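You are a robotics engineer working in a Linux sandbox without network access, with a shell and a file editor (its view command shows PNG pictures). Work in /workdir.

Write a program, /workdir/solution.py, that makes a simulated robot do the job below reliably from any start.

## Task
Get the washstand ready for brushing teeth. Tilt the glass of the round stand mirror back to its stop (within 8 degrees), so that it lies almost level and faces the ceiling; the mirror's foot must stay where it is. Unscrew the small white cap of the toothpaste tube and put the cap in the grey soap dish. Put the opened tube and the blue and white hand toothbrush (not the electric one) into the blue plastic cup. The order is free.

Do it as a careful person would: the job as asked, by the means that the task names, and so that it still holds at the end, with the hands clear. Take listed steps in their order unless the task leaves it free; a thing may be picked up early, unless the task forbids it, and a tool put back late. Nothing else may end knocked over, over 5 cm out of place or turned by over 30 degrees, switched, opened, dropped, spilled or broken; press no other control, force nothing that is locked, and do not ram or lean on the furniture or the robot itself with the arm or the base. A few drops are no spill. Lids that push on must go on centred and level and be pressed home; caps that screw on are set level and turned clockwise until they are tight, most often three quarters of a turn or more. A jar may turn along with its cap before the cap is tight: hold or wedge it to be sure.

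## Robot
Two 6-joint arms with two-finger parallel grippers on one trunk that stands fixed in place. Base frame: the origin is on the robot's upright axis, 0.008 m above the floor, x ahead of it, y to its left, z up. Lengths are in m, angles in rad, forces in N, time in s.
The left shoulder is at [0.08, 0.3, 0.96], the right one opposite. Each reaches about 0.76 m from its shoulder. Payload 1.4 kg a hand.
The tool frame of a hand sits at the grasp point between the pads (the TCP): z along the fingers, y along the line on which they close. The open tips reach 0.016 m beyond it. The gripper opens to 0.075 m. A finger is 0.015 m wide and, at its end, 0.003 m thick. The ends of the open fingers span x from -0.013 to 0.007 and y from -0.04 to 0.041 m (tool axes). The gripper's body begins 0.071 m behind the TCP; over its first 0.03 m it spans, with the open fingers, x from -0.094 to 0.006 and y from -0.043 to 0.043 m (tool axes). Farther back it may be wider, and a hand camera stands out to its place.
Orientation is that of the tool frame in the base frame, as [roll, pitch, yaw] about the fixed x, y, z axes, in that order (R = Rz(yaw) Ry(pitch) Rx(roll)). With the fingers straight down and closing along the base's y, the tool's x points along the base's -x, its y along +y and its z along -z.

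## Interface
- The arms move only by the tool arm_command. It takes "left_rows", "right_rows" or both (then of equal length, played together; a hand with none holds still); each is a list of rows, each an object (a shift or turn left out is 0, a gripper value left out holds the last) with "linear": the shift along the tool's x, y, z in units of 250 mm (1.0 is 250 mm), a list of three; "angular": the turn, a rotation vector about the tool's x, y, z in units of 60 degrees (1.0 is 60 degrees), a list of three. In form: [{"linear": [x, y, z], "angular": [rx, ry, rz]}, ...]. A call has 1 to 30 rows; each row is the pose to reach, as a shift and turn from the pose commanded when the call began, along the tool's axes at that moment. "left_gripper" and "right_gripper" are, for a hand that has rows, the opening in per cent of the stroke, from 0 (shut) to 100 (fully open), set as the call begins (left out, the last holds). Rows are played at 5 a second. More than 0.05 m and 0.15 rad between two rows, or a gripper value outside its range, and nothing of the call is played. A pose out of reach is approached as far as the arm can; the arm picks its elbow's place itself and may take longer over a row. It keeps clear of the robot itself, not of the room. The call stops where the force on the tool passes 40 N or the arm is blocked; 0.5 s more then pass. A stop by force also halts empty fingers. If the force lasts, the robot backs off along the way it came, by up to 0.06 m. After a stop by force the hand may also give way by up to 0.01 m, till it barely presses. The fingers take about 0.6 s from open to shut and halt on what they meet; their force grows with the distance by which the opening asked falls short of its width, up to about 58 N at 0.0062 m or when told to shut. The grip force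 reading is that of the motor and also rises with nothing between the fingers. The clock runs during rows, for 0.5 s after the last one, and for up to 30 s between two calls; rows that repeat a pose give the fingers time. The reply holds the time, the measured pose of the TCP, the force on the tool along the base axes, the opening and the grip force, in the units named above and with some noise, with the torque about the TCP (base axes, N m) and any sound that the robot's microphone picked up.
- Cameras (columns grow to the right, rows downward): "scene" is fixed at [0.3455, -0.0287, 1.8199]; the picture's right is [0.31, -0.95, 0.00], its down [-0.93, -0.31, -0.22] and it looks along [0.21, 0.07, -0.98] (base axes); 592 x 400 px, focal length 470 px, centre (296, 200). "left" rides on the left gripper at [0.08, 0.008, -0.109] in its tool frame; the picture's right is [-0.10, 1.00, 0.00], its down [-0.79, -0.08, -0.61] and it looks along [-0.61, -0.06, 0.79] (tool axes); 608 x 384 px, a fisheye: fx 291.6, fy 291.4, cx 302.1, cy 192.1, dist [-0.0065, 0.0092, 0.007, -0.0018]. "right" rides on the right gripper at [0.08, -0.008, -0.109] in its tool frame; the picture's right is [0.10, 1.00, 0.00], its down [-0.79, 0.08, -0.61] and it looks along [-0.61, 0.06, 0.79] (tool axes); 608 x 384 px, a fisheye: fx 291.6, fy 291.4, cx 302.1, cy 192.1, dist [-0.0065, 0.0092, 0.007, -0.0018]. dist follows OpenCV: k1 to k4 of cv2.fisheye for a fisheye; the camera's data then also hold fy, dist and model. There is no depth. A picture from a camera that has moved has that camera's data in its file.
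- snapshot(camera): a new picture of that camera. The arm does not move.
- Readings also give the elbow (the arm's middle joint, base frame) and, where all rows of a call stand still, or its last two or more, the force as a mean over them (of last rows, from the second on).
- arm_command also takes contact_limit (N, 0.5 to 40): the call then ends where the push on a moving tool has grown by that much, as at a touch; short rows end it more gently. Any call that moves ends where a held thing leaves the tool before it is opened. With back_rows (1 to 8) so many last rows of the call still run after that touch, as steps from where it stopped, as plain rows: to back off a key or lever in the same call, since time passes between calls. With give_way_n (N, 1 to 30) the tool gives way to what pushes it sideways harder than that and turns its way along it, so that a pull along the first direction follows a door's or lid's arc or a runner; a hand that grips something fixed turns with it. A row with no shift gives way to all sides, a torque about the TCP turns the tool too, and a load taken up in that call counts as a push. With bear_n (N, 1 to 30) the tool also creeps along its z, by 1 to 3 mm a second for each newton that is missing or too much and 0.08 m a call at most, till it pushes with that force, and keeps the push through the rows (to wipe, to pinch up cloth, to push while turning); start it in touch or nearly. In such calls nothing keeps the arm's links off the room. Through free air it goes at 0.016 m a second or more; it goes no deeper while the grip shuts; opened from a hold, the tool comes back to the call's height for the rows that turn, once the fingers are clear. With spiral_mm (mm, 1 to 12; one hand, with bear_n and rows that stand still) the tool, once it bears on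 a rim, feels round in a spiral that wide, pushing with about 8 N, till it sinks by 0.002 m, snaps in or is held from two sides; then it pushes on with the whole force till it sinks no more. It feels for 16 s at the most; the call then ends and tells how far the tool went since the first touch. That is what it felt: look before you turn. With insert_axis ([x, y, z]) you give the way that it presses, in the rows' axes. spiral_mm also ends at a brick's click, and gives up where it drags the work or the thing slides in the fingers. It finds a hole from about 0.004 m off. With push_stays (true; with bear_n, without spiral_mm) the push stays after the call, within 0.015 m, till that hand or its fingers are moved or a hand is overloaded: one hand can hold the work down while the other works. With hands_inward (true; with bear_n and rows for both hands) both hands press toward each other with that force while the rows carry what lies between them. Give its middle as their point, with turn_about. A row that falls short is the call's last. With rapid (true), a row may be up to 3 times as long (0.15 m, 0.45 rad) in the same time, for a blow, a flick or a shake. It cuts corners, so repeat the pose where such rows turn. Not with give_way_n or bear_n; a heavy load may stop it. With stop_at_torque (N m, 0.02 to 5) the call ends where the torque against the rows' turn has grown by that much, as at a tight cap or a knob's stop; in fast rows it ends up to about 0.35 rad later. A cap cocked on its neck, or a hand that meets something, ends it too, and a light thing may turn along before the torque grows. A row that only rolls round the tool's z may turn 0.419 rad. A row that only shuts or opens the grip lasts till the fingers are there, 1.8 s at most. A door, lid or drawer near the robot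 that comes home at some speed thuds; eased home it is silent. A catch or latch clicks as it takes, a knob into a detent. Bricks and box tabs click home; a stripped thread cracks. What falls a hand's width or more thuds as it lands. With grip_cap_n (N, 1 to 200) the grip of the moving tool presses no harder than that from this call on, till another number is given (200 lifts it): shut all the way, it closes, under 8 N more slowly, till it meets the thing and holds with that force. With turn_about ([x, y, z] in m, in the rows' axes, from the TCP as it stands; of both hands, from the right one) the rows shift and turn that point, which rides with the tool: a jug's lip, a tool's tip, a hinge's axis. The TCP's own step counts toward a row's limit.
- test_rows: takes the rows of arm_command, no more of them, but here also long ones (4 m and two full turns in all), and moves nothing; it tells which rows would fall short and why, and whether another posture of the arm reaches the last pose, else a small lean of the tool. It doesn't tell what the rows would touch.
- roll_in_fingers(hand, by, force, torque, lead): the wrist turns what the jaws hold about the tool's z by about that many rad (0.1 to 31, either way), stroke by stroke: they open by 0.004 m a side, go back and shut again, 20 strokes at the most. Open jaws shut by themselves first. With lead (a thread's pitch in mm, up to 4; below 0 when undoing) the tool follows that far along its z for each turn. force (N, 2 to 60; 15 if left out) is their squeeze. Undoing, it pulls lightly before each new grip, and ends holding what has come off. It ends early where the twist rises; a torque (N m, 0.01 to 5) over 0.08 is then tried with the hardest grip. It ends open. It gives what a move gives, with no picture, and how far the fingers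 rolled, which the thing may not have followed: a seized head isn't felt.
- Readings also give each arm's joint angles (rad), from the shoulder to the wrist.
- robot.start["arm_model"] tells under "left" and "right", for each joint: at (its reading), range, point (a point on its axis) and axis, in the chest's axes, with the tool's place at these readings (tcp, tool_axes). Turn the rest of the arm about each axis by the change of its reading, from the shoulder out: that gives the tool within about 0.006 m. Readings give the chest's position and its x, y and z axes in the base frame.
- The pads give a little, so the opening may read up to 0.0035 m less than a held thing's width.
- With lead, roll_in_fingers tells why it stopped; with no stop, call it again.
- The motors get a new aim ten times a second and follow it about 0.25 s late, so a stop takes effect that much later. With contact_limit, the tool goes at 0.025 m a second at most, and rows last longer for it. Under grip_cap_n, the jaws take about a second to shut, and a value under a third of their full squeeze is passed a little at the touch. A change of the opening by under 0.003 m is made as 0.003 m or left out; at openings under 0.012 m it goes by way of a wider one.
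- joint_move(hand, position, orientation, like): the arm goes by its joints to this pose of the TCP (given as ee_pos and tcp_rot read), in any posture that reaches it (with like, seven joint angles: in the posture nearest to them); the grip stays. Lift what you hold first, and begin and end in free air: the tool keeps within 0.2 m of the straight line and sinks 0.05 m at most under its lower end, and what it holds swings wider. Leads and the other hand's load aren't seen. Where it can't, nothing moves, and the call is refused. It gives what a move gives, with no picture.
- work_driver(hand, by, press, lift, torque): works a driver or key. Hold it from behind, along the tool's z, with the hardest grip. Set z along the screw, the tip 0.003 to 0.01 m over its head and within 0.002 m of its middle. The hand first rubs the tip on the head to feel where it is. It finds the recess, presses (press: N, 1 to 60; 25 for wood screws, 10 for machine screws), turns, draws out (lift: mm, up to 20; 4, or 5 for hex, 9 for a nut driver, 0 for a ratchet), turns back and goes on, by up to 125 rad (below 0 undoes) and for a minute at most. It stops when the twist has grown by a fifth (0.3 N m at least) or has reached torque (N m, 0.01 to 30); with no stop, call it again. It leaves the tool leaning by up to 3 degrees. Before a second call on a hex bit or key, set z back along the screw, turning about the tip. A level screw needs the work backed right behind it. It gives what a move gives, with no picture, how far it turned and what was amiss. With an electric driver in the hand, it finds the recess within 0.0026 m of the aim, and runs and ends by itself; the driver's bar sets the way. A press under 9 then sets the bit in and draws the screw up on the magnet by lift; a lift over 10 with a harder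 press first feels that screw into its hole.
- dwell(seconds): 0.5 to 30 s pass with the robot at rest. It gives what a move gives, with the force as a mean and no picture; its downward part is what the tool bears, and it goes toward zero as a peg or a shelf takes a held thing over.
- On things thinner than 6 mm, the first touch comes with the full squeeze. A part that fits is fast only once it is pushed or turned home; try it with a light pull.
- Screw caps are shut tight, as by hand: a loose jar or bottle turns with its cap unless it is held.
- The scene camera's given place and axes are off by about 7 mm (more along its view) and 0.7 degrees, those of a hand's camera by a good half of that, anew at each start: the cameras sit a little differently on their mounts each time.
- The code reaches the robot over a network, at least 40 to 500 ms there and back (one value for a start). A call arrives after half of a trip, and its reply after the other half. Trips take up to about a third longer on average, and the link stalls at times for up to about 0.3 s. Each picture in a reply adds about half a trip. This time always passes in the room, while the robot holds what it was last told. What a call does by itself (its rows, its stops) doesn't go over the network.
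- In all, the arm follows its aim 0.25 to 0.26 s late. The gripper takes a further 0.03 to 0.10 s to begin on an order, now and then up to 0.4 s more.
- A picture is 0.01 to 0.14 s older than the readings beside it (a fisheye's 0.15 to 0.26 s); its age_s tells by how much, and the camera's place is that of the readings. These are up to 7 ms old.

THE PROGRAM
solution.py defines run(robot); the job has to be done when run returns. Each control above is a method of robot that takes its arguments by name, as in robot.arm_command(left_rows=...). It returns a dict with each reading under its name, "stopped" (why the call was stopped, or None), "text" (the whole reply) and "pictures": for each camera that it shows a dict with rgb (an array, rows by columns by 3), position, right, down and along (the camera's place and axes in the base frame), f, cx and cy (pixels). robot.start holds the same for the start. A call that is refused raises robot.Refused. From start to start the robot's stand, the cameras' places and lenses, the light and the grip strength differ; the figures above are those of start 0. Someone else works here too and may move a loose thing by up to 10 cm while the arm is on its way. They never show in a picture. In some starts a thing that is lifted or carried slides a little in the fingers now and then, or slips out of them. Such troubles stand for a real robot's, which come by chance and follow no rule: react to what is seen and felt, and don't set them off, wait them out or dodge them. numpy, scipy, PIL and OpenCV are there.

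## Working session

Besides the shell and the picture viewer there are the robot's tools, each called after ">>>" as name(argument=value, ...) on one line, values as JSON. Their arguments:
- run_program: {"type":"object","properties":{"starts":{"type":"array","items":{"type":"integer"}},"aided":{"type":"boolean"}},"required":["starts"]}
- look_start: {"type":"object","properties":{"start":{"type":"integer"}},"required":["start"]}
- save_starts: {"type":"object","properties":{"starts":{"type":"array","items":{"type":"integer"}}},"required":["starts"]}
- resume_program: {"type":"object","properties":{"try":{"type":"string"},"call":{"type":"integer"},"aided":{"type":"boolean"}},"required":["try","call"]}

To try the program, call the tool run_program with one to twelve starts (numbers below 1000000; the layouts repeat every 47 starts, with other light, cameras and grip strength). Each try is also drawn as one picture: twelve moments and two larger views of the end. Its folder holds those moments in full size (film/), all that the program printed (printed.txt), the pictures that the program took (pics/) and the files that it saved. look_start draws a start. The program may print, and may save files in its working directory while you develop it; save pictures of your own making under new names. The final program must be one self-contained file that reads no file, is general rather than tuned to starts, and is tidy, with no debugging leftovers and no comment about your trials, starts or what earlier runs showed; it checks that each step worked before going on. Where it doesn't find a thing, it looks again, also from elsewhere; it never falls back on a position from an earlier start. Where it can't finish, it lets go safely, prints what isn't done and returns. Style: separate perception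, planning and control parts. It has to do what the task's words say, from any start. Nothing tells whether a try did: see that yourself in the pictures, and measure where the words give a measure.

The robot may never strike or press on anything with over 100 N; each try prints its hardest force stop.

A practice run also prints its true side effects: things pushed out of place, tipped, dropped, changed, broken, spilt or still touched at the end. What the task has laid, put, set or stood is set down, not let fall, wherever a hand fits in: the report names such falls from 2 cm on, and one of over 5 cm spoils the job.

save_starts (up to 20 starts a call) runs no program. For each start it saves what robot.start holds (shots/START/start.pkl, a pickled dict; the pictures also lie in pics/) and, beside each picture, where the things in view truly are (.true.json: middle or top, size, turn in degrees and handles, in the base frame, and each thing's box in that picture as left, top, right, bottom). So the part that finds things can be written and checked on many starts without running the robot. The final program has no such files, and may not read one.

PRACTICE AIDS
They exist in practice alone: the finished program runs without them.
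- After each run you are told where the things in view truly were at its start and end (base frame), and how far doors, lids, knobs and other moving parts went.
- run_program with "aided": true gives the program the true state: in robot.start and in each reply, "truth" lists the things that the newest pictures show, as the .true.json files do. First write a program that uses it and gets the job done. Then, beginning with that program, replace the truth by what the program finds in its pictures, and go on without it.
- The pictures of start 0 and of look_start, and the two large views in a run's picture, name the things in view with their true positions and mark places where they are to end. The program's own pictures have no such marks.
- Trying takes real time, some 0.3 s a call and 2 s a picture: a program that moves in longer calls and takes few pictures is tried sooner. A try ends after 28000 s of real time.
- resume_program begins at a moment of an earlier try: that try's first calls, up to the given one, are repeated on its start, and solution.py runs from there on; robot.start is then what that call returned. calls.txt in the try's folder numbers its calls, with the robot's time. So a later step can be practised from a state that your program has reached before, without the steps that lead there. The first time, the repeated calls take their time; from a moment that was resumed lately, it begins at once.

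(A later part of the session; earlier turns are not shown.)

```bash
cd /workdir && cat src/60_control.py; cat dev/wrap.py; cat dev/drop.py; cat dev/ed.py; cat dev/fake.py
```

```text
# ======================================================================================
# Control: makes the soft arms go where the plans say
# ======================================================================================

def read_tool(reply, hand):
    return make_pose(Rotation.from_euler("xyz", reply[f"{hand}_tcp_rot"]).as_matrix(), reply[f"{hand}_ee_pos"])


class Arm:
    """The state of one arm. Each joint trails its command, on the side that it last came from.

    load names what the hand holds and hold is its pose in the tool's frame. While the hand is
    in a tight spot, way_out is the pose to which it can go back in a straight line.
    """

    FRICTION_LAG = np.array([0.005, 0.011, 0.0065, 0.0055, 0.0065, 0.005])
    GEAR_PLAY = np.array([0.0023, 0.0008, 0.0003, 0.0003, 0.0007, 0.0007])

    def __init__(self, hand, calibration, reply):
        self.hand, self.calibration = hand, calibration
        self.update(reply)
        self.commanded = self.read_pose
        self.sense, self.lag, self.trim = np.zeros(6), self.FRICTION_LAG, np.zeros(6)
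        self.goal_q = self.q
        self.load = self.hold = self.way_out = None

    def update(self, reply):
        self.read_pose = read_tool(reply, self.hand)
        self.width, self.read_angles = reply[f"{self.hand}_gripper_width"], reply[f"{self.hand}_joint angles"]

    def angles_at(self, read_pose):
        return arm_angles(self.hand, read_pose)[0] - self.sense * self.GEAR_PLAY

    @property
    def q(self):
        return self.angles_at(self.read_pose)

    @property
    def tool(self):
        return self.calibration.tool(self.hand, self.q)

    @property
    def goal(self):
        return self.calibration.tool(self.hand, self.goal_q)

    def command_for(self, q):
        """The pose to command next so that the joints come to rest at q."""
        self.sense = np.clip(self.sense + (q - self.goal_q) / 0.001, -1, 1)
        kept = np.exp(-np.abs(q - self.goal_q).max() / 0.3)
        self.lag, self.trim = self.FRICTION_LAG + kept * (self.lag - self.FRICTION_LAG), kept * self.trim
        self.goal_q = q
        return arm_chain(self.hand, q + self.sense * self.lag + self.trim)[0]

    def corrected_command(self):
        """The pose to command next so that the joints make up for what they missed."""
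        miss = self.goal_q - self.q
        miss[np.abs(miss) < 0.0015] = 0
        self.trim = np.clip(self.trim + miss / 2, -0.025, 0.025)
        self.lag = np.clip(self.lag + self.sense * miss / 2, 0, 0.025)
        self.sense = np.where(miss == 0, self.sense, np.sign(miss))
        return self.command_for(self.goal_q)

    def row(self, pose):
        step = inverse(self.commanded) @ pose
        return {"linear": (place(step) / 0.25).tolist(),
                "angular": (Rotation.from_matrix(step[:3, :3]).as_rotvec() / (60 * DEG)).tolist()}


def paced(path, speed):
    """Poses along a finely sampled path, one for each row, with a gentle start and end."""
    steps = np.array([difference(b, a) for a, b in zip(path, path[1:])]).reshape(-1, 2, 3)
    limits = [0.2 * speed, min(0.11, 1.2 * speed)]
    progress = np.r_[0, np.cumsum((np.linalg.norm(steps, axis=-1) / limits).max(1))]
    count = int(progress[-1]) + 3
    pace = np.minimum(1, np.minimum(np.arange(count) + 1, count - np.arange(count)) / 3)
    while pace.sum() < progress[-1]:
        pace = np.insert(pace, len(pace) // 2, 1)
    picks = np.searchsorted(progress, np.cumsum(pace) / pace.sum() * progress[-1])
    return path[np.r_[np.minimum(picks[:-1], len(path) - 1), -1]]


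class Driver:
    """Moves the arms and the fingers and takes the pictures."""

    FAST, CARRY, SLOW, CREEP = 0.18, 0.1, 0.035, 0.02
    ROWS_PER_CALL = 30

    def __init__(self, robot):
        self.robot = robot
        views = {camera: View(camera, picture) for camera, picture in robot.start["pictures"].items()}
        self.calibration = Calibration({hand: read_tool(robot.start, hand) for hand in HANDS}, views)
        self.arms = {hand: Arm(hand, self.calibration, robot.start) for hand in HANDS}

    def _call(self, control, **arguments):
        try:
            reply = getattr(self.robot, control)(**arguments)
        except self.robot.Refused as refusal:
            raise StepFailed(f"{control} was refused: {refusal}") from refusal
        for hand, arm in self.arms.items():
            if f"{hand}_ee_pos" in reply:
                arm.update(reply)
        return reply

    def look(self, camera):
        view = View(camera, self._call("snapshot", camera=camera)["pictures"][camera])
        view.postures = {hand: (arm.q, arm.width) for hand, arm in self.arms.items()}
        self.calibration.locate(view)
        return view

    def wait(self, seconds):
        self._call("dwell", seconds=seconds)

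    def _relax(self, hand):
        """Commands the pose that the arm has, after a call that left the commanded one unknown."""
        arm = self.arms[hand]
        arm.goal_q, arm.commanded, arm.trim = arm.q, arm.read_pose, np.zeros(6)
        with contextlib.suppress(StepFailed):
            self._call("joint_move", hand=hand, position=place(arm.commanded).tolist(), like=list(arm.read_angles),
                       orientation=Rotation.from_matrix(arm.commanded[:3, :3]).as_euler("xyz").tolist())

    def _play(self, commands, **options):
        length = max(map(len, commands.values()))
        commands = {hand: poses + poses[-1:] * (length - len(poses)) for hand, poses in commands.items()}
        for first in range(0, length, self.ROWS_PER_CALL):
            part = {hand: poses[first:first + self.ROWS_PER_CALL] for hand, poses in commands.items()}
            rows = {f"{hand}_rows": [self.arms[hand].row(pose) for pose in poses] for hand, poses in part.items()}
            try:
                reply = self._call("arm_command", **rows, **options)
                if reply["stopped"] or "out of reach" in reply["text"]:
                    raise StepFailed(f"a move ended early: {reply['stopped'] or 'out of reach'}")
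            except StepFailed:
                for hand in part:
                    self._relax(hand)
                raise
            for hand, poses in part.items():
                self.arms[hand].commanded = poses[-1]

    def follow(self, paths, speed):
        """Takes each hand along its finely sampled path of true tool poses."""
        commands = {}
        for hand, path in paths.items():
            angles, _ = self.calibration.angles(hand, paced(path, speed))
            commands[hand] = [self.arms[hand].command_for(q) for q in angles]
        self._play(commands)

    def straight(self, hand, goal, speed=SLOW):
        self.follow({hand: straight_path(self.arms[hand].goal, goal)}, speed)

    def settle(self, hand, tolerance=0.001):
        """Corrects the command until the TCP is at its goal."""
        arm = self.arms[hand]
        for _ in range(5):
            miss = difference(arm.goal, arm.tool)
            if np.linalg.norm(miss[:3]) < tolerance and np.linalg.norm(miss[3:]) < 1.5 * DEG:
                return
            self._play({hand: [arm.corrected_command()] * 2})

    def open(self, hand, width=STROKE):
        self._play({hand: [self.arms[hand].commanded] * 3}, **{f"{hand}_gripper": min(100.0, 100 * width / STROKE)})

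    def grip(self, hand, force):
        """Shuts the fingers with that force and gives the width of what they hold."""
        arm = self.arms[hand]
        self._play({hand: [arm.commanded] * 7}, grip_cap_n=force, **{f"{hand}_gripper": 0})
        for _ in range(6):
            before = arm.width
            self.wait(0.6)
            if abs(arm.width - before) < 0.00025:
                break
        return arm.width




import pickle as _pk, traceback as _tb, time as _time
np.set_printoptions(precision=4,suppress=True,linewidth=170)
class _Log:
    def __init__(s,r): s.r=r;s.start=r.start;s.Refused=r.Refused;s.log=[('start',{},r.start)];s.last=dict(r.start);s.T={t['name']:t for t in r.start.get('truth',[])}
    def __getattr__(s,n):
        def f(**kw):
            try: r=getattr(s.r,n)(**kw)
            except s.Refused as e: print('REFUSED',n,e);raise
            s.log.append((n,kw,dict(r,pictures={}) if n!='snapshot' else r));s.last.update(r);s.T.update({t['name']:t for t in r.get('truth',[])})
            for l in r['text'].split('\n'):
                if l.startswith(('heard','stopped')) or 'reach' in l: print('  TEXT',n,l[:150])
            return r
        return f
_run=run
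_look=Driver.look
def _look2(s,c):
    v=_look(s,c);s.robot.log[-1][1].update(pose=v.pose,postures=v.postures,tools={h:a.tool for h,a in s.arms.items()},errors=s.calibration.errors.copy(),loads={h:(a.load,a.hold,a.width) for h,a in s.arms.items()});v.index=len(s.robot.log)-1;return v
Driver.look=_look2
import builtins as _b, copy as _copy
_OUT=[];_CALLS=[]
def print(*a): _OUT.append('%d t%.0f '%(len(LOG.log)-1,LOG.last['clock'])+' '.join(map(str,a)))
_N={'tube':'toothpaste tube','cap':'toothpaste tube cap','brush':'spare toothbrush','cup':'plastic cup','dish':'soap dish','mirror':'stand mirror'}
_bf=best_fit
def best_fit(f):
    global _F
    _F=_bf(f);return _F
def _spy(m):
    o=getattr(Finder,m)
    def f(s,*a):
        name={'loose_cap':'cap','mirror_tilt':'glass'}.get(m) or (s.arms[a[0]].load if m=='in_hand' else a[0]);W=s.washstand;A=s.arms[a[0]] if m=='in_hand' else None
        _CALLS.append((m,name,[v.index for v in a[-1]],dict(W.poses),dict(W.fallen),W.capped,dict(LOG.T),(a[0] if A else None,{h:(A.load,A.tool,A.hold,A.width) for h,A in s.arms.items()})))
        r=o(s,*a);e=''
        if name=='glass': e='%.1f true %s'%(W.mirror_tilt/DEG,LOG.T.get('tilting mirror glass',{}).get('now'))
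        elif _F.pose is not None:
            c=apply(_F.pose,MIDDLES[name])[0];e=str(c.round(3))+(' err %s'%((c-LOG.T[_N[name]]['centre'])*1000).round(0) if _N[name] in LOG.T else '')
            e+=' off %s'%((place(_F.as_seen)-place(_F.pose))*1000).round(0)
            if m=='in_hand': e+=' slid %.1f'%(1000*displacement(name,_CALLS[-1][-1][1][a[0]][2],A.hold))
        print(' ',m,name,'ok' if r else 'NO','%.2f/%.2f'%(_F.quality,_F.overall),e);return r
    setattr(Finder,m,f)
for _m in ('on_counter','in_hand','in_cup','loose_cap','mirror_tilt'):_spy(_m)
def _spy2(m):
    o=getattr(Job,m)
    def f(s,*a):
        h=a[0] if a else 'right';r=None
        try: r=o(s,*a);return r
        finally: A=s.arms[h];l=LOG.last;print(' ',m,h,r if r is not None else '',(difference(A.tool,A.goal)*1000)[:3].round(1),'F',l[h+'_contact_force'],'w',l[h+'_gripper_width'],l[h+'_grasp_force'])
    setattr(Job,m,f)
for _m in ('enter','grip','cap_comes_off'):_spy2(_m)
def run(robot):
    global LOG
    LOG=_Log(robot)
    try:_run(LOG)
    except Exception: print(_tb.format_exc()[-1500:])
    finally:
        open('out.txt','w').write('\n'.join(_OUT)+'\n');_b.print(sum('Setback' in l for l in _OUT),'setbacks;',_OUT[-1][-300:]);_pk.dump(LOG.log,open('log.pkl','wb'));_pk.dump(_CALLS,open('finds.pkl','wb'))
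_play=Driver._play
_AT={}
def _play2(s,commands,**o):
    if not _AT:
        rng=np.random.default_rng(int(LOG.start['pictures']['scene']['rgb'].sum()))
        _AT.update({('tube',0):rng.integers(5,25),('cap',1):rng.integers(8,36),('tube',1):rng.integers(5,75),('brush',1):rng.integers(8,55)})
    for h,p in commands.items():
        a=s.arms[h]
        if a.load=='cap': _AT['open']=1
        k=(a.load,_AT.get('open',0))
        if k in _AT and len(p)>3 and not o:
            if _AT[k]<len(p):
                n=_AT.pop(k)+1;_play(s,{h:p[:n]});print('DROP',k,apply(a.tool@a.hold,MIDDLES[a.load])[0])
                s.open(h,a.width+0.02);s.wait(1.0);_play(s,{h:[a.commanded]*7},**{h+'_gripper':0});s._relax(h);raise StepFailed('dropped')
            _AT[k]-=len(p)
    _play(s,commands,**o)
Driver._play=_play2
import glob
def sub(a,b,count=1):
    hits=[f for f in glob.glob('/workdir/src/*.py')+['/workdir/dev/wrap.py','/workdir/dev/fake.py'] if a in open(f).read()]
    assert len(hits)==1 or (count!=1 and hits),(a[:60],hits)
    for f in hits:
        s=open(f).read();assert count!=1 or s.count(a)==1,(a[:60],s.count(a));open(f,'w').write(s.replace(a,b))
def between(a,z,b):
    hits=[f for f in glob.glob('/workdir/src/*.py') if a in open(f).read()];assert len(hits)==1,(a,hits)
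    s=open(hits[0]).read();assert s.count(a)==1,a;i=s.index(a);j=s.index(z,i+1) if z else len(s);open(hits[0],'w').write(s[:i]+b+s[j:])
# kinematic stand-in for the robot, to catch plain errors before a run
import sys,time;from lib import *
class Fake:
    class Refused(Exception):pass
    def __init__(s,n):
        s.start=dict(start(n),truth=list(truth(n).values()));s.T={h:read_tool(s.start,h) for h in HANDS};s.w={h:0.075 for h in HANDS};s.t=0;s.calls=0;s.pics=0
    def reply(s):
        r=dict(s.start,stopped=None,clock=s.t,text='');s.calls+=1
        for h in HANDS:r.update({h+'_ee_pos':place(s.T[h]),h+'_tcp_rot':Rotation.from_matrix(s.T[h][:3,:3]).as_euler('xyz'),h+'_gripper_width':s.w[h]})
        return r
    def arm_command(s,**k):
        for h in HANDS:
            T0=s.T[h];assert len(k.get(h+'_rows',[]))<=30
            for r in k.get(h+'_rows',[]):
                T=T0@make_pose(Rotation.from_rotvec(np.array(r['angular'])*np.pi/3).as_matrix(),np.array(r['linear'])*.25);e=np.linalg.norm(difference(T,s.T[h]).reshape(2,3),axis=1);assert e[0]<0.05 and e[1]<0.15,e;s.T[h]=T;s.t+=0.2
            if h+'_gripper' in k:s.w[h]=max(0.014,k[h+'_gripper']*0.00075)
        s.t+=0.5;return s.reply()
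    def snapshot(s,camera):s.pics+=1;return {'pictures':s.start['pictures']}
    def __getattr__(s,n):return lambda **k:s.reply()
Arm.FRICTION_LAG=Arm.GEAR_PLAY=np.zeros(6)
def av(s,*a):s.errors[6]=truth(n)['plastic cup']['foot_top_z'][0]-0.78;return True
Calibration.add_view=av;Calibration.add_fingertips=av;Calibration.view_count=lambda s,h:8
def oc(s,name,views):
    P=s.washstand.poses.setdefault(name,counter_truth(truth(n))[name]);return Fit(P,1,1,P)
Finder.on_counter=oc;Finder.in_hand=Finder.in_cup=Finder.loose_cap=lambda *a:True
def mt(s,v):s.washstand.mirror_tilt=MIRROR_STOP;return True
Finder.mirror_tilt=mt
def ic(s,name,v):
    W=s.washstand;P=W.poses[name];floor=place(W.poses['cup'])+CUP_FLOOR*EZ;way=bearing(axis(P,0))
    W.poses[name]=standing(floor-0.017*heading(way),0.044*heading(way)+0.1*EZ,way+np.pi/2);return True
Finder.in_cup=ic
def map_counter(scene,height):
    M=counter_truth(truth(n))['mirror'];L=apply(inverse(M),map_points(height));e=np.minimum(L[...,0]+0.16,np.minimum(L[...,1]+0.7,0.2-L[...,1]))
    return Washstand(height,e,np.minimum(e,0.1-L[...,0]))
if __name__=='__main__':
  for n in map(int,sys.argv[1:]):
    t=time.time();f=Fake(n);print(n,end=' ');run(f);print('   clock %.0f calls %d pics %d cpu %.0f'%(f.t,f.calls,f.pics,time.time()-t),flush=True)
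```

```bash
cd /workdir && cat src/20_calibration.py; cat dev/lib.py dev/replay.py dev/evalfind.py
```

```text
# ======================================================================================
# Perception: cameras, and what the counter's veins tell about their true places
# ======================================================================================

def blur(image, sigma):
    return cv2.GaussianBlur(image, (0, 0), sigma)


def sample(image, pixels, mode=cv2.INTER_LINEAR):
    """The image's values at pixel positions (..., 2); 0 outside."""
    pixels = np.asarray(pixels, np.float32)
    flat = np.ascontiguousarray(pixels.reshape(-1, pixels.shape[-2], 2))
    return cv2.remap(image, flat, None, mode).reshape(pixels.shape[:-1] + image.shape[2:])


class View:
    """One picture, with its lens, its camera's pose and the arms' postures (joint angles and opening)."""

    def __init__(self, camera, picture):
        self.camera, self.postures, self.arm_balls = camera, {}, np.zeros((0, 4))
        self.rgb = np.asarray(picture["rgb"], np.uint8)
        axes = np.c_[picture["right"], picture["down"], picture["along"]]
        self.read_pose = make_pose(Rotation.from_matrix(axes).as_matrix(), picture["position"])
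        self.pose = self.read_pose
        self.focal = np.array([picture["f"], picture.get("fy", picture["f"])], float)
        self.centre = np.array([picture["cx"], picture["cy"]], float)
        self.fisheye = np.asarray(picture["dist"], float) if picture.get("model") == "fisheye" else None

    def _stretch(self, angle):
        return np.polyval(np.r_[self.fisheye[::-1], 1], angle**2)

    def project(self, points):
        local = (np.asarray(points) - place(self.pose)) @ self.pose[:3, :3]
        if self.fisheye is None:
            return local[..., :2] / np.maximum(local[..., 2:], 1e-3) * self.focal + self.centre
        radius = np.hypot(local[..., :1], local[..., 1:2]) + 1e-12
        angle = np.arctan2(radius, local[..., 2:])
        return local[..., :2] * (angle * self._stretch(angle) / radius) * self.focal + self.centre

    def local_rays(self, pixels):
        flat = (np.asarray(pixels, float) - self.centre) / self.focal
        if self.fisheye is None:
            return unit(np.concatenate([flat, np.ones_like(flat[..., :1])], -1))
        angle = radius = np.linalg.norm(flat, axis=-1, keepdims=True)
        for _ in range(6):
            angle = radius / self._stretch(angle)
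        return np.concatenate([unit(flat) * np.sin(angle), np.cos(angle)], -1)

    def sees(self, points):
        """Which points are in the picture and not behind an arm."""
        distance = np.linalg.norm(points - place(self.pose), axis=-1)
        return distance < sample(self._free_depth, self.project(points), cv2.INTER_NEAREST)

    def _free_depth(self):
        """How far the sight of each pixel goes before it meets an arm or the rim of the lens."""
        far = 10.0
        depth = np.full(self.rgb.shape[:2], far if self.fisheye is None else 0, np.float32)
        cv2.circle(depth, np.rint(self.centre).astype(int).tolist(), depth.shape[1] // 2, far, -1)
        local = apply(inverse(self.pose), self.arm_balls[:, :3])
        distances, pixels = np.linalg.norm(local, axis=1), np.rint(self.project(self.arm_balls[:, :3])).astype(int)
        for i in np.argsort(-distances):
            radius = self.arm_balls[i, 3] + 0.001
            if local[i, 2] > radius:
                cv2.circle(depth, pixels[i].tolist(), round(self.focal[0] * radius / distances[i]), distances[i] - radius, -1)
        return cv2.erode(depth, np.ones((5, 5)), borderValue=0)

    def tint(self):
        """The logarithm of each pixel's colour, relative to that of the counter."""
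        colour = blur(self.rgb.astype(np.float32), 0.6)
        grey = colour.mean(-1)
        low, high = np.percentile(grey, [70, 90])
        return np.log(0.94 * colour / (np.median(colour[(grey >= low) & (grey <= high)], 0) + 1) + 0.06)


def hit_level(camera_pose, local_rays, height):
    """Where rays meet a level plane, and how x and y there follow a small motion of the camera."""
    rays = local_rays @ camera_pose[:3, :3].T
    reach = rays * (height - camera_pose[2, 3]) / rays[:, 2:]
    slide = np.concatenate([np.broadcast_to(np.eye(2), (len(rays), 2, 2)), -(rays[:, :2] / rays[:, 2:])[..., None]], -1)
    return place(camera_pose) + reach, np.concatenate([slide, -slide @ skew(reach)], -1)


def bare_stone(view):
    """Mask of the pixels that are bright and without colour, like the bare counter."""
    colour = blur(view.rgb.astype(np.float32), 1.0)
    grey = colour.mean(-1)
    bright = np.percentile(grey, 80)
    colour /= np.median(colour[grey >= 0.9 * bright], 0) + 1e-3
    saturation = np.ptp(colour, axis=-1) / (colour.mean(-1) + 0.02)
    mask = (grey > 0.6 * bright) & (saturation < 0.13) & (view.rgb.min(-1) < 250)
    size = 3 if view.fisheye is None else 7
    return cv2.erode(mask.astype(np.uint8), np.ones((size, size)), borderValue=0)


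class VeinMatcher:
    """Finds points of the counter that a hand's picture and the scene picture both show."""

    COARSE = dict(fine=1.5, wide=6.0, half=14, stride=12)
    FINE = dict(fine=0.8, wide=4.0, half=10, stride=9)

    def __init__(self, scene, view, height):
        self.scene, self.view, self.height = scene, view, height
        self.points = map_points(height)
        self.layers = {v: (blur(np.log1p(v.rgb.mean(-1, dtype=np.float32)), sigma), bare_stone(v))
                       for v, sigma in ((scene, 0.3), (view, 1.0))}

    def _veins(self, view, fine, wide):
        shade, mask = self.layers[view]
        pixels = view.project(self.points)
        mask = sample(mask, pixels, cv2.INTER_NEAREST).astype(np.float32)
        mask *= np.linalg.norm(self.points - place(view.pose), axis=-1) < 3.2 * (view.pose[2, 3] - self.height)
        shade = sample(shade, pixels) * mask
        band = blur(shade, fine) / (blur(mask, fine) + 1e-4) - blur(shade, wide) / (blur(mask, wide) + 1e-4)
        return np.tanh(band * mask / 0.025), mask

    def _correlate(self, search, fine, wide, half, stride):
        """Patch centres, and each patch's likeness to the scene picture at shifts up to `search` cells."""
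        known, known_mask = self._veins(self.scene, fine, wide)
        seen, seen_mask = self._veins(self.view, fine, wide)
        cover = cv2.blur(known_mask * seen_mask, (2 * half + 1,) * 2)
        rim = half + search
        cells = [(i, j) for i in range(rim, seen.shape[0] - rim, stride)
                 for j in range(rim, seen.shape[1] - rim, stride) if cover[i, j] > 0.55]
        if len(cells) < 25:
            raise StepFailed("too little of the counter is in view")
        likeness = [cv2.matchTemplate(known[i - rim:i + rim + 1, j - rim:j + rim + 1],
                                      seen[i - half:i + half + 1, j - half:j + half + 1], cv2.TM_CCORR_NORMED)
                    for i, j in cells]
        return self.points[tuple(np.transpose(cells))], np.array(likeness)

    def _local_rays(self, view, points):
        return unit(apply(inverse(view.pose), points))

    def _follow(self, centres):
        return hit_level(self.view.pose, self._local_rays(self.view, centres), self.height)[1] / MAP_STEP

    def _search_pose(self, search, spread):
        """Moves the hand's camera to where all patches together agree best with the scene picture."""
        centres, likeness = self._correlate(search, **self.COARSE)
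        votes, follow = np.maximum(likeness, 0)**2, self._follow(centres).reshape(-1, 6)
        rng = np.random.default_rng(0)
        best, cover = np.zeros(6), spread
        for count in (6000, 1000, 1000, 1000, 1000):
            trials = np.vstack([best, rng.multivariate_normal(best, cover, count)])
            cells = np.rint(trials @ follow.T).astype(int).reshape(len(trials), -1, 2)
            inside = (np.abs(cells) <= search).all(-1)
            cells = np.clip(cells + search, 0, 2 * search)
            score = (votes[np.arange(len(centres)), cells[..., 0], cells[..., 1]] * inside).sum(1)
            leaders = trials[np.argsort(-score)[:25]]
            best, cover = leaders[0], np.cov(leaders.T) + 4e-4 * spread
        self.view.pose = nudge(best, place(self.view.pose)) @ self.view.pose

    def _peaks(self, search):
        """Centres of well-matched patches, their shifts (cells) and weights that say how sharp those are."""
        centres, likeness = self._correlate(search, **self.FINE)
        inner = likeness[:, 1:-1, 1:-1].reshape(len(centres), -1)
        rows, columns = np.add(np.unravel_index(inner.argmax(1), (2 * search - 1,) * 2), 1)

        def at(i, j):
            return likeness[np.arange(len(centres)), rows + i, columns + j]

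        slope = np.stack([at(1, 0) - at(-1, 0), at(0, 1) - at(0, -1)], -1) / 2
        mixed = (at(1, 1) + at(-1, -1) - at(1, -1) - at(-1, 1)) / 4
        curve = np.stack([at(1, 0) + at(-1, 0) - 2 * at(0, 0), mixed, mixed, at(0, 1) + at(0, -1) - 2 * at(0, 0)], -1)
        sharp, ways = np.linalg.eigh(-curve.reshape(-1, 2, 2))
        sharp = np.maximum(sharp, 0.01)
        rest = np.clip(np.einsum("kij,ki->kj", ways, slope) / sharp, -1, 1)
        shifts = np.stack([rows, columns], -1) - search + np.einsum("kij,kj->ki", ways, rest)
        weights = np.sqrt(12 * sharp / (1.05 - at(0, 0))[:, None])[..., None] * ways.transpose(0, 2, 1)
        good = at(0, 0) > 0.45
        return centres[good], shifts[good], weights[good], len(centres)

    def pairs(self, spread):
        """Rays of both cameras to the same points, with weights; spread is the covariance of the pose."""
        self._search_pose(26, spread)
        self._search_pose(8, spread / 9)
        for search in (4, 3):
            centres, shifts, weights, tried = self._peaks(search)
            hand_rays = self._local_rays(self.view, centres)
            design, wanted = weights @ self._follow(centres), np.einsum("kij,kj->ki", weights, shifts)
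            motion = np.zeros(6)
            for tolerance in (16, 16, 8, 4, 4, 4):
                trust = 1 / (1 + ((wanted - design @ motion)**2).sum(1) / tolerance)
                motion = np.linalg.solve(np.einsum("k,kij,kil->jl", trust, design, design) + inverse(spread),
                                         np.einsum("k,kij,ki->j", trust, design, wanted))
            self.view.pose = nudge(motion, place(self.view.pose)) @ self.view.pose
        good = trust > 0.4
        if good.sum() < max(30, 0.25 * tried):
            raise StepFailed("the counter's veins do not match")
        scene_rays = self._local_rays(self.scene, centres + MAP_STEP * np.c_[shifts, np.zeros(len(shifts))])
        return hand_rays[good], scene_rays[good], (weights * np.sqrt(trust / 6)[:, None, None] / MAP_STEP)[good]


def find_fingertips(views, expected):
    """Pixels of the two open fingertips: they stay dark while the counter passes behind them."""
    grey = np.sort([v.rgb.mean(-1, dtype=np.float32) for v in views], axis=0)[(2 * len(views)) // 3]
    tips = []
    for near in expected:
        zoom, half = 4, 26
        patch = cv2.getRectSubPix(grey, (2 * half + 1,) * 2, tuple(map(float, near)))
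        patch = cv2.resize(patch, None, fx=zoom, fy=zoom, interpolation=cv2.INTER_CUBIC)
        dark = (patch < (np.median(patch) + patch.min()) / 2).astype(np.uint8)
        count, labels, stats, _ = cv2.connectedComponentsWithStats(dark)
        if count < 2:
            return None
        rows, columns = np.nonzero(labels == 1 + stats[1:, cv2.CC_STAT_AREA].argmax())
        if rows.min() == 0 or rows.max() < len(patch) - 1:
            return None
        tip = np.array([columns[rows < rows.min() + 3 * zoom].mean(), rows.min()])
        tips.append(near - half + (tip + 0.5) / zoom - 0.5)
    return np.array(tips)


class Calibration:
    """The true places of arms, cameras and counter, which the readings give only roughly.

    The unknowns are the scene camera's misplacement, the counter's height and, for each arm,
    the misplacement of its root, the offsets of its joints and the misplacement of its camera.
    """

    SCENE, HEIGHT = slice(0, 6), 6
    ARM = {"left": slice(7, 25), "right": slice(25, 43)}
    ARM_DOUBT = np.r_[[0.02] * 3, 0.006, 0.014, 0.006, [0.01] * 3, 0.07, 0.05, 0.07, [0.003] * 3, [0.006] * 3]
    DOUBT = np.r_[0.007, 0.007, 0.012, [0.01] * 3, 0.02, ARM_DOUBT, ARM_DOUBT]
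    POSE_NOISE = np.r_[[0.0005] * 3, [0.0015] * 3]
    START_DOUBT = 0.002
    USUAL_COUNTER_HEIGHT = 0.78
    OPEN_TIPS = np.array([[0.005, -0.0397, 0.016], [0.005, 0.0397, 0.016]])

    def __init__(self, start_tools, start_views):
        self.start_tools, self.scene = start_tools, start_views["scene"]
        self.read_mounts = {hand: inverse(start_tools[hand]) @ start_views[hand].read_pose for hand in HANDS}
        self.errors = np.zeros(len(self.DOUBT))
        self.covariance = np.diag(self.DOUBT**2)
        self.matches, self.tip_rays = [], {}

    @property
    def counter(self):
        return self.USUAL_COUNTER_HEIGHT + self.errors[self.HEIGHT]

    def _arm(self, hand):
        root, offsets, mount = self.errors[self.ARM[hand]].reshape(3, 6)
        return nudge(root, ARM_ROOT[hand]), offsets, mount

    def mount(self, hand):
        return self.read_mounts[hand] @ nudge(self._arm(hand)[2])

    def tool(self, hand, q):
        """Where the tool truly is when the joints read q."""
        root, offsets, _ = self._arm(hand)
        return root @ arm_chain(hand, q + offsets + arm_sag(q))[0]

    def angles(self, hand, tool):
        """Like arm_angles, but the readings at which the tool truly has this pose."""
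        root, offsets, _ = self._arm(hand)
        q, slack = arm_angles(hand, inverse(root) @ tool)
        return q - offsets - arm_sag(q - offsets), slack

    def camera(self, view):
        if view.camera == "scene":
            return nudge(self.errors[self.SCENE], place(view.read_pose)) @ view.read_pose
        return self.tool(view.camera, view.postures[view.camera][0]) @ self.mount(view.camera)

    def locate(self, view):
        """Tells the view where its camera and the arms truly were."""
        view.pose = self.camera(view)
        view.arm_balls = np.vstack([arm_balls(hand, self.tool(hand, q), width) for hand, (q, width) in view.postures.items()])

    def _slopes(self, change, part):
        """Derivatives of change(), which is 0 at the present errors, by the errors in `part`."""
        columns = {}
        for i in range(part.start, part.stop):
            self.errors[i] += 1e-5
            columns[i] = change() / 1e-5
            self.errors[i] -= 1e-5
        blank = 0 * columns[part.start]
        return np.stack([columns.get(i, blank) for i in range(len(self.errors))], -1)

    def _camera_slopes(self, view):
        pose = self.camera(view)
        part = self.SCENE if view.camera == "scene" else self.ARM[view.camera]
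        slopes = self._slopes(lambda: difference(self.camera(view), pose), part)
        slopes[2, self.HEIGHT] = -1
        return pose, slopes

    def add_view(self, scene, view):
        """Learns from one picture of the counter by a hand's camera; False if it is of no use."""
        scene.pose = self.camera(scene)
        view.pose, slopes = self._camera_slopes(view)
        loose = 0.004 if self.matches else 0.012
        spread = slopes @ self.covariance @ slopes.T + np.diag(np.r_[[loose] * 3, [0.01] * 3]**2)
        try:
            self.matches.append((view, *VeinMatcher(scene, view, self.counter).pairs(spread)))
        except StepFailed:
            return False
        self._solve(2)
        return True

    def add_fingertips(self, views):
        """Ties a hand's camera to its fingers, from pictures taken with the hand fully open."""
        hand, view = views[0].camera, views[0]
        expected = view.project(apply(view.pose @ inverse(self.mount(hand)), self.OPEN_TIPS))
        tips = find_fingertips(views, expected)
        if tips is not None and np.abs(np.diff(tips - expected, axis=0)).max() < 7:
            self.tip_rays[hand] = view.local_rays(tips)
            self._solve(2)

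    def view_count(self, hand):
        return sum(match[0].camera == hand for match in self.matches)

    def _anchor_miss(self, hand):
        """How far the TCP at the start is from its reading, and the fingertips from where they are seen."""
        start = self.start_tools[hand]
        miss = (place(self.tool(hand, arm_angles(hand, start)[0])) - place(start)) / self.START_DOUBT
        if hand not in self.tip_rays:
            return miss
        tip_rays = unit(apply(inverse(self.mount(hand)), self.OPEN_TIPS))
        return np.r_[miss, (tip_rays - self.tip_rays[hand]).ravel() / 0.003]

    def _solve(self, rounds):
        for _ in range(rounds):
            normal, pull = np.diag(self.DOUBT**-2), -self.errors / self.DOUBT**2
            scene_pose, scene_slopes = self._camera_slopes(self.scene)
            for view, hand_rays, scene_rays, weights in self.matches:
                pose, slopes = self._camera_slopes(view)
                by_hand, follow = hit_level(pose, hand_rays, self.counter)
                by_scene, scene_follow = hit_level(scene_pose, scene_rays, self.counter)
                miss = np.einsum("kij,kj->ki", weights, (by_hand - by_scene)[:, :2]).ravel()
                own = (weights @ follow).reshape(-1, 6)
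                design = own @ slopes - (weights @ scene_follow).reshape(-1, 6) @ scene_slopes
                # Misses count relative to the scene camera's height, so that shrinking all gains nothing.
                design -= np.outer(miss, scene_slopes[2]) / (scene_pose[2, 3] - self.counter)
                # Each picture's pose also has a small error of its own, which is eliminated here.
                excused = own @ np.linalg.solve(own.T @ own + np.diag(self.POSE_NOISE**-2), own.T @ design)
                normal += (design - excused).T @ design
                pull -= (design - excused).T @ miss
            for hand in HANDS:
                miss = self._anchor_miss(hand)
                design = self._slopes(lambda: self._anchor_miss(hand) - miss, self.ARM[hand])
                normal += design.T @ design
                pull -= design.T @ miss
            self.covariance = inverse(normal)
            self.errors += self.covariance @ pull


import glob as _g
from common import *
for _f in sorted(_g.glob('/workdir/src/[0-8]*.py')): exec(compile(open(_f).read(),_f,'exec'))
def states2(k,n):
    log=pickle.load(open(f'/workdir/runs/{k:03d}_start{n}/log.pkl','rb'));S=[];cur={}
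    for nm,kw,r in log:
        cur=dict(cur);cur.update(r);cur['call']=nm;cur['kw']=kw;S.append(cur)
    return S
def readpose(s,h): return make_pose(Rotation.from_euler('xyz',s[h+'_tcp_rot']).as_matrix(),s[h+'_ee_pos'])
def newcal(s):
    return Calibration(View('scene',s['pictures']['scene']).read_pose,{h:inverse(readpose(s,h))@View(h,s['pictures'][h]).read_pose for h in HANDS})
def crop(v,p,half=60,zoom=3,im=None):
    c=v.project(np.array(p,float));im=v.rgb if im is None else im
    return cv2.resize(cv2.getRectSubPix(im,(2*half,2*half),tuple(map(float,c.round()-0.5))),None,fx=zoom,fy=zoom,interpolation=cv2.INTER_CUBIC)
def show(ims,cols=2): save('/workdir/pics/z.png',sheet(ims,cols))
def euler_pose(t):
    "axis of a tube from its truth: yaw of its x axis and tilt of its z"
    return t['yaw'],t['tilt']
def tube_truth(T,zhint=EZ):
    c,k=np.array(T['toothpaste tube']['centre']),np.array(T['toothpaste tube cap']['centre']);x=unit(k-c);y=unit(np.cross(zhint,x))
    return make_pose(np.c_[x,y,np.cross(x,y)],c-0.079*x)
def truth_at(k,n):
    "truth accumulated up to the next scene picture, for every view"
    S=states2(k,n);T=dict(truth(n)) if n<60 else {};acc={}
    for i,s in enumerate(S):
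        if s['call']=='snapshot':
            T=dict(T);T.update({t['name']:t for t in s.get('truth',[])});acc[i]=T
            j=i-1
            while S[j]['call']=='snapshot': acc[j]=T;j-=1
    return acc
def tube_true(T,hint):
    t=T['toothpaste tube'];c,k=np.array(t['centre']),np.array(T['toothpaste tube cap']['centre']);x=unit(k-c)
    if abs(np.linalg.norm(k-c)-0.08)>0.006:
        x=axis(hint,0);x=heading(bearing(x))*np.sin(t['tilt']*DEG)+EZ*np.cos(t['tilt']*DEG)
    y=unit(np.cross(x,heading((t['yaw']+90)*DEG)))
    if abs(x@heading((t['yaw']+90)*DEG))>0.97: y=unit(np.cross(axis(hint,2),x))
    y*=np.sign(y@axis(hint,1))
    return make_pose(np.c_[x,y,np.cross(x,y)],c-0.079*x)
def held(v,name):
    for h,(l,hold,w) in v.kw['loads'].items():
        if l==name: return v.kw['tools'][h]@hold
def views_of(k,n):
    S=states2(k,n);s=S[0];cal=Calibration({h:readpose(s,h) for h in HANDS},{c:View(c,p) for c,p in s['pictures'].items()})
    cal.errors=[s for s in S if s['call']=='snapshot'][-1]['kw']['errors'];V={}
    for i,s in enumerate(S):
        if s['call']=='snapshot':
            c=s['kw']['camera'];v=View(c,s['pictures'][c]);v.s=s;v.kw=s['kw'];v.T={t['name']:t for t in s.get('truth',[])};V[i]=v;v.cal=cal;v.index=i
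            v.postures=v.kw.get('postures') or {h:(arm_angles(h,readpose(s,h))[0],s[h+'_gripper_width']) for h in HANDS}
            cal.locate(v)
    return V
def overlay(v,surfaces,pose,size=400,half=None,text=''):
    P,D,C,_=visible_outline(surfaces,pose,v,lambda e,p:True)
    if not len(P): return np.zeros((size,size,3),np.uint8)
    px=v.project(P);c=((px.min(0)+px.max(0))/2).round()-0.5;half=half or int(np.ptp(px,axis=0).max()*0.6+6);z=size/(2*half)
    im=cv2.resize(cv2.getRectSubPix(v.rgb,(2*half,2*half),tuple(map(float,c))),(size,size),interpolation=cv2.INTER_CUBIC)
    d=unit(v.project(P+1e-3*D)-px)
    for p,q,k in zip((px-c)*z+size/2-0.5,d,C):
        col=[(0,255,255),(255,255,0),(255,0,255),(0,255,0)][k]
        cv2.line(im,tuple(np.rint(p).astype(int).tolist()),tuple(np.rint(p+4*q).astype(int).tolist()),col,1)
    return lab(im,text)
def yawpose(t,z): return shift([*t['centre'][:2],z])@turn(EZ,(t['yaw']+180)*DEG)
def counter_truth(T):
    z=T['plastic cup']['centre'][2]-0.05;b=T['spare toothbrush']
    P={k:yawpose(T[n],z) for k,n in(('cup','plastic cup'),('dish','soap dish'),('mirror','stand mirror'))}
    P['tube']=P['capped tube']=tube_truth(T);P['brush']=shift(np.array(b['centre'])-[0,0,0.004])@turn(EZ,b['yaw']*DEG)@shift([-0.095,0,0])
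    P['glass']=P['mirror']@shift(MIRROR_PIVOT*EZ)@turn(EY,T['tilting mirror glass']['now']*DEG)
    return P
from lib import *
import sys,types
N={'tube':'toothpaste tube','cap':'toothpaste tube cap','brush':'spare toothbrush','cup':'plastic cup','dish':'soap dish','mirror':'stand mirror'}
def runs(spec):
    out=[]
    for s in spec:
        k,_,n=s.partition(':')
        out+=[(int(k),int(d.split('start')[1])) for d in sorted(glob.glob(f'/workdir/runs/{int(k):03d}_start{n or "*"}')) if os.path.exists(d+'/finds.pkl')]
    return out
def calls(k,n):
    V=views_of(k,n);sc=V[min(V)];W=map_counter(sc,sc.cal.counter)
    for m,name,idx,poses,fallen,capped,T,th in pickle.load(open(f'/workdir/runs/{k:03d}_start{n}/finds.pkl','rb')):
        W.poses,W.fallen,W.capped=dict(poses),dict(fallen),capped
        kw=V[idx[-1]].kw
        if k>8: hand,A=th
        else:
            A={h:(l,kw['tools'][h],H,w) for h,(l,H,w) in kw['loads'].items()};hand=next((h for h in A if A[h][0]==name),None)
        arms={h:types.SimpleNamespace(load=l,tool=t,hold=H,width=w,hand=h) for h,(l,t,H,w) in A.items()}
        yield types.SimpleNamespace(m=m,name=name,views=[V[i] for i in idx],W=W,F=Finder(W,arms,sc),T=T,i=idx[-1],poses=poses,k=k,n=n,hand=hand,
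             true=np.array(T[N[name]]['centre']) if N.get(name) in T else None)
import lib
_bf=lib.best_fit
def _spy(f):
    lib.LAST=_bf(f);return lib.LAST
lib.best_fit=_spy
def redo(c,m=None,name=None):
    m=m or c.m;name=name or c.name;c.W.poses=dict(c.poses);lib.LAST=NO_FIT
    r=getattr(c.F,m)(*{'in_hand':[c.hand],'loose_cap':[],'cap_in_dish':[],'mirror_tilt':[]}.get(m,[name]),c.views);f=r or lib.LAST
    e=(apply(f.pose,MIDDLES[name])[0]-c.T[N[name]]['centre'])*1000 if f.pose is not None and N.get(name) in c.T else np.zeros(3)
    return bool(r),f,e
from replay import *
import collections as C, multiprocessing as mp
def one(kn):
    R=[]
    for c in calls(*kn):
        if ONLY and c.m+c.name not in ONLY and c.m not in ONLY and not (c.m in('in_cup','mirror_tilt') and 'neg' in ONLY): continue
        ok,f,e=redo(c);e=e-([0,0,-3] if c.name=='brush' else 0);R.append(((c.m,c.name),kn,c.i,ok,f.quality,f.overall,np.linalg.norm(e)))
        if c.m=='in_cup' and ok and (not ONLY or 'neg' in ONLY):
            c.poses.pop(c.name,None);c.W.fallen[c.name]=c.true
            ok,f,e=redo(c,'on_counter');R.append((('NEG',c.name),kn,c.i,ok,f.quality,f.overall,np.linalg.norm(e)))
        if c.m=='mirror_tilt' and (not ONLY or 'neg' in ONLY):
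            for m,nm in(('loose_cap','cap'),('in_cup','tube'),('in_cup','brush')):
                ok,f,e=redo(c,m,nm);R.append((('NEG'+m,nm),kn,c.i,ok,f.quality,f.overall,np.linalg.norm(e)))
    return R
ONLY=[a for a in sys.argv[1:] if not a[0].isdigit()]
cv2.setNumThreads(0)
with mp.Pool(2,maxtasksperchild=1) as p: R=sum(p.map(one,runs([a for a in sys.argv[1:] if a[0].isdigit()]),1),[])
for key in sorted({r[0] for r in R}):
    X=[r for r in R if r[0]==key];neg=key[0].startswith('NEG');A=np.array([r[4:] for r in X if neg or (r[3] and r[6]<12)] or [[0,0,0]])
    print(*key,len(X),'q',np.percentile(A[:,0],[0,10,50,100]).round(2),'o',np.percentile(A[:,1],[0,50,100]).round(2),'' if neg else 'e %s'%np.percentile(A[:,2],[50,90,100]).round(1),
      *['\n      %s %d %s %.2f/%.2f e%.0f'%r[1:] for r in X if (r[3] if neg else not r[3] or r[6]>12)][:5])
```

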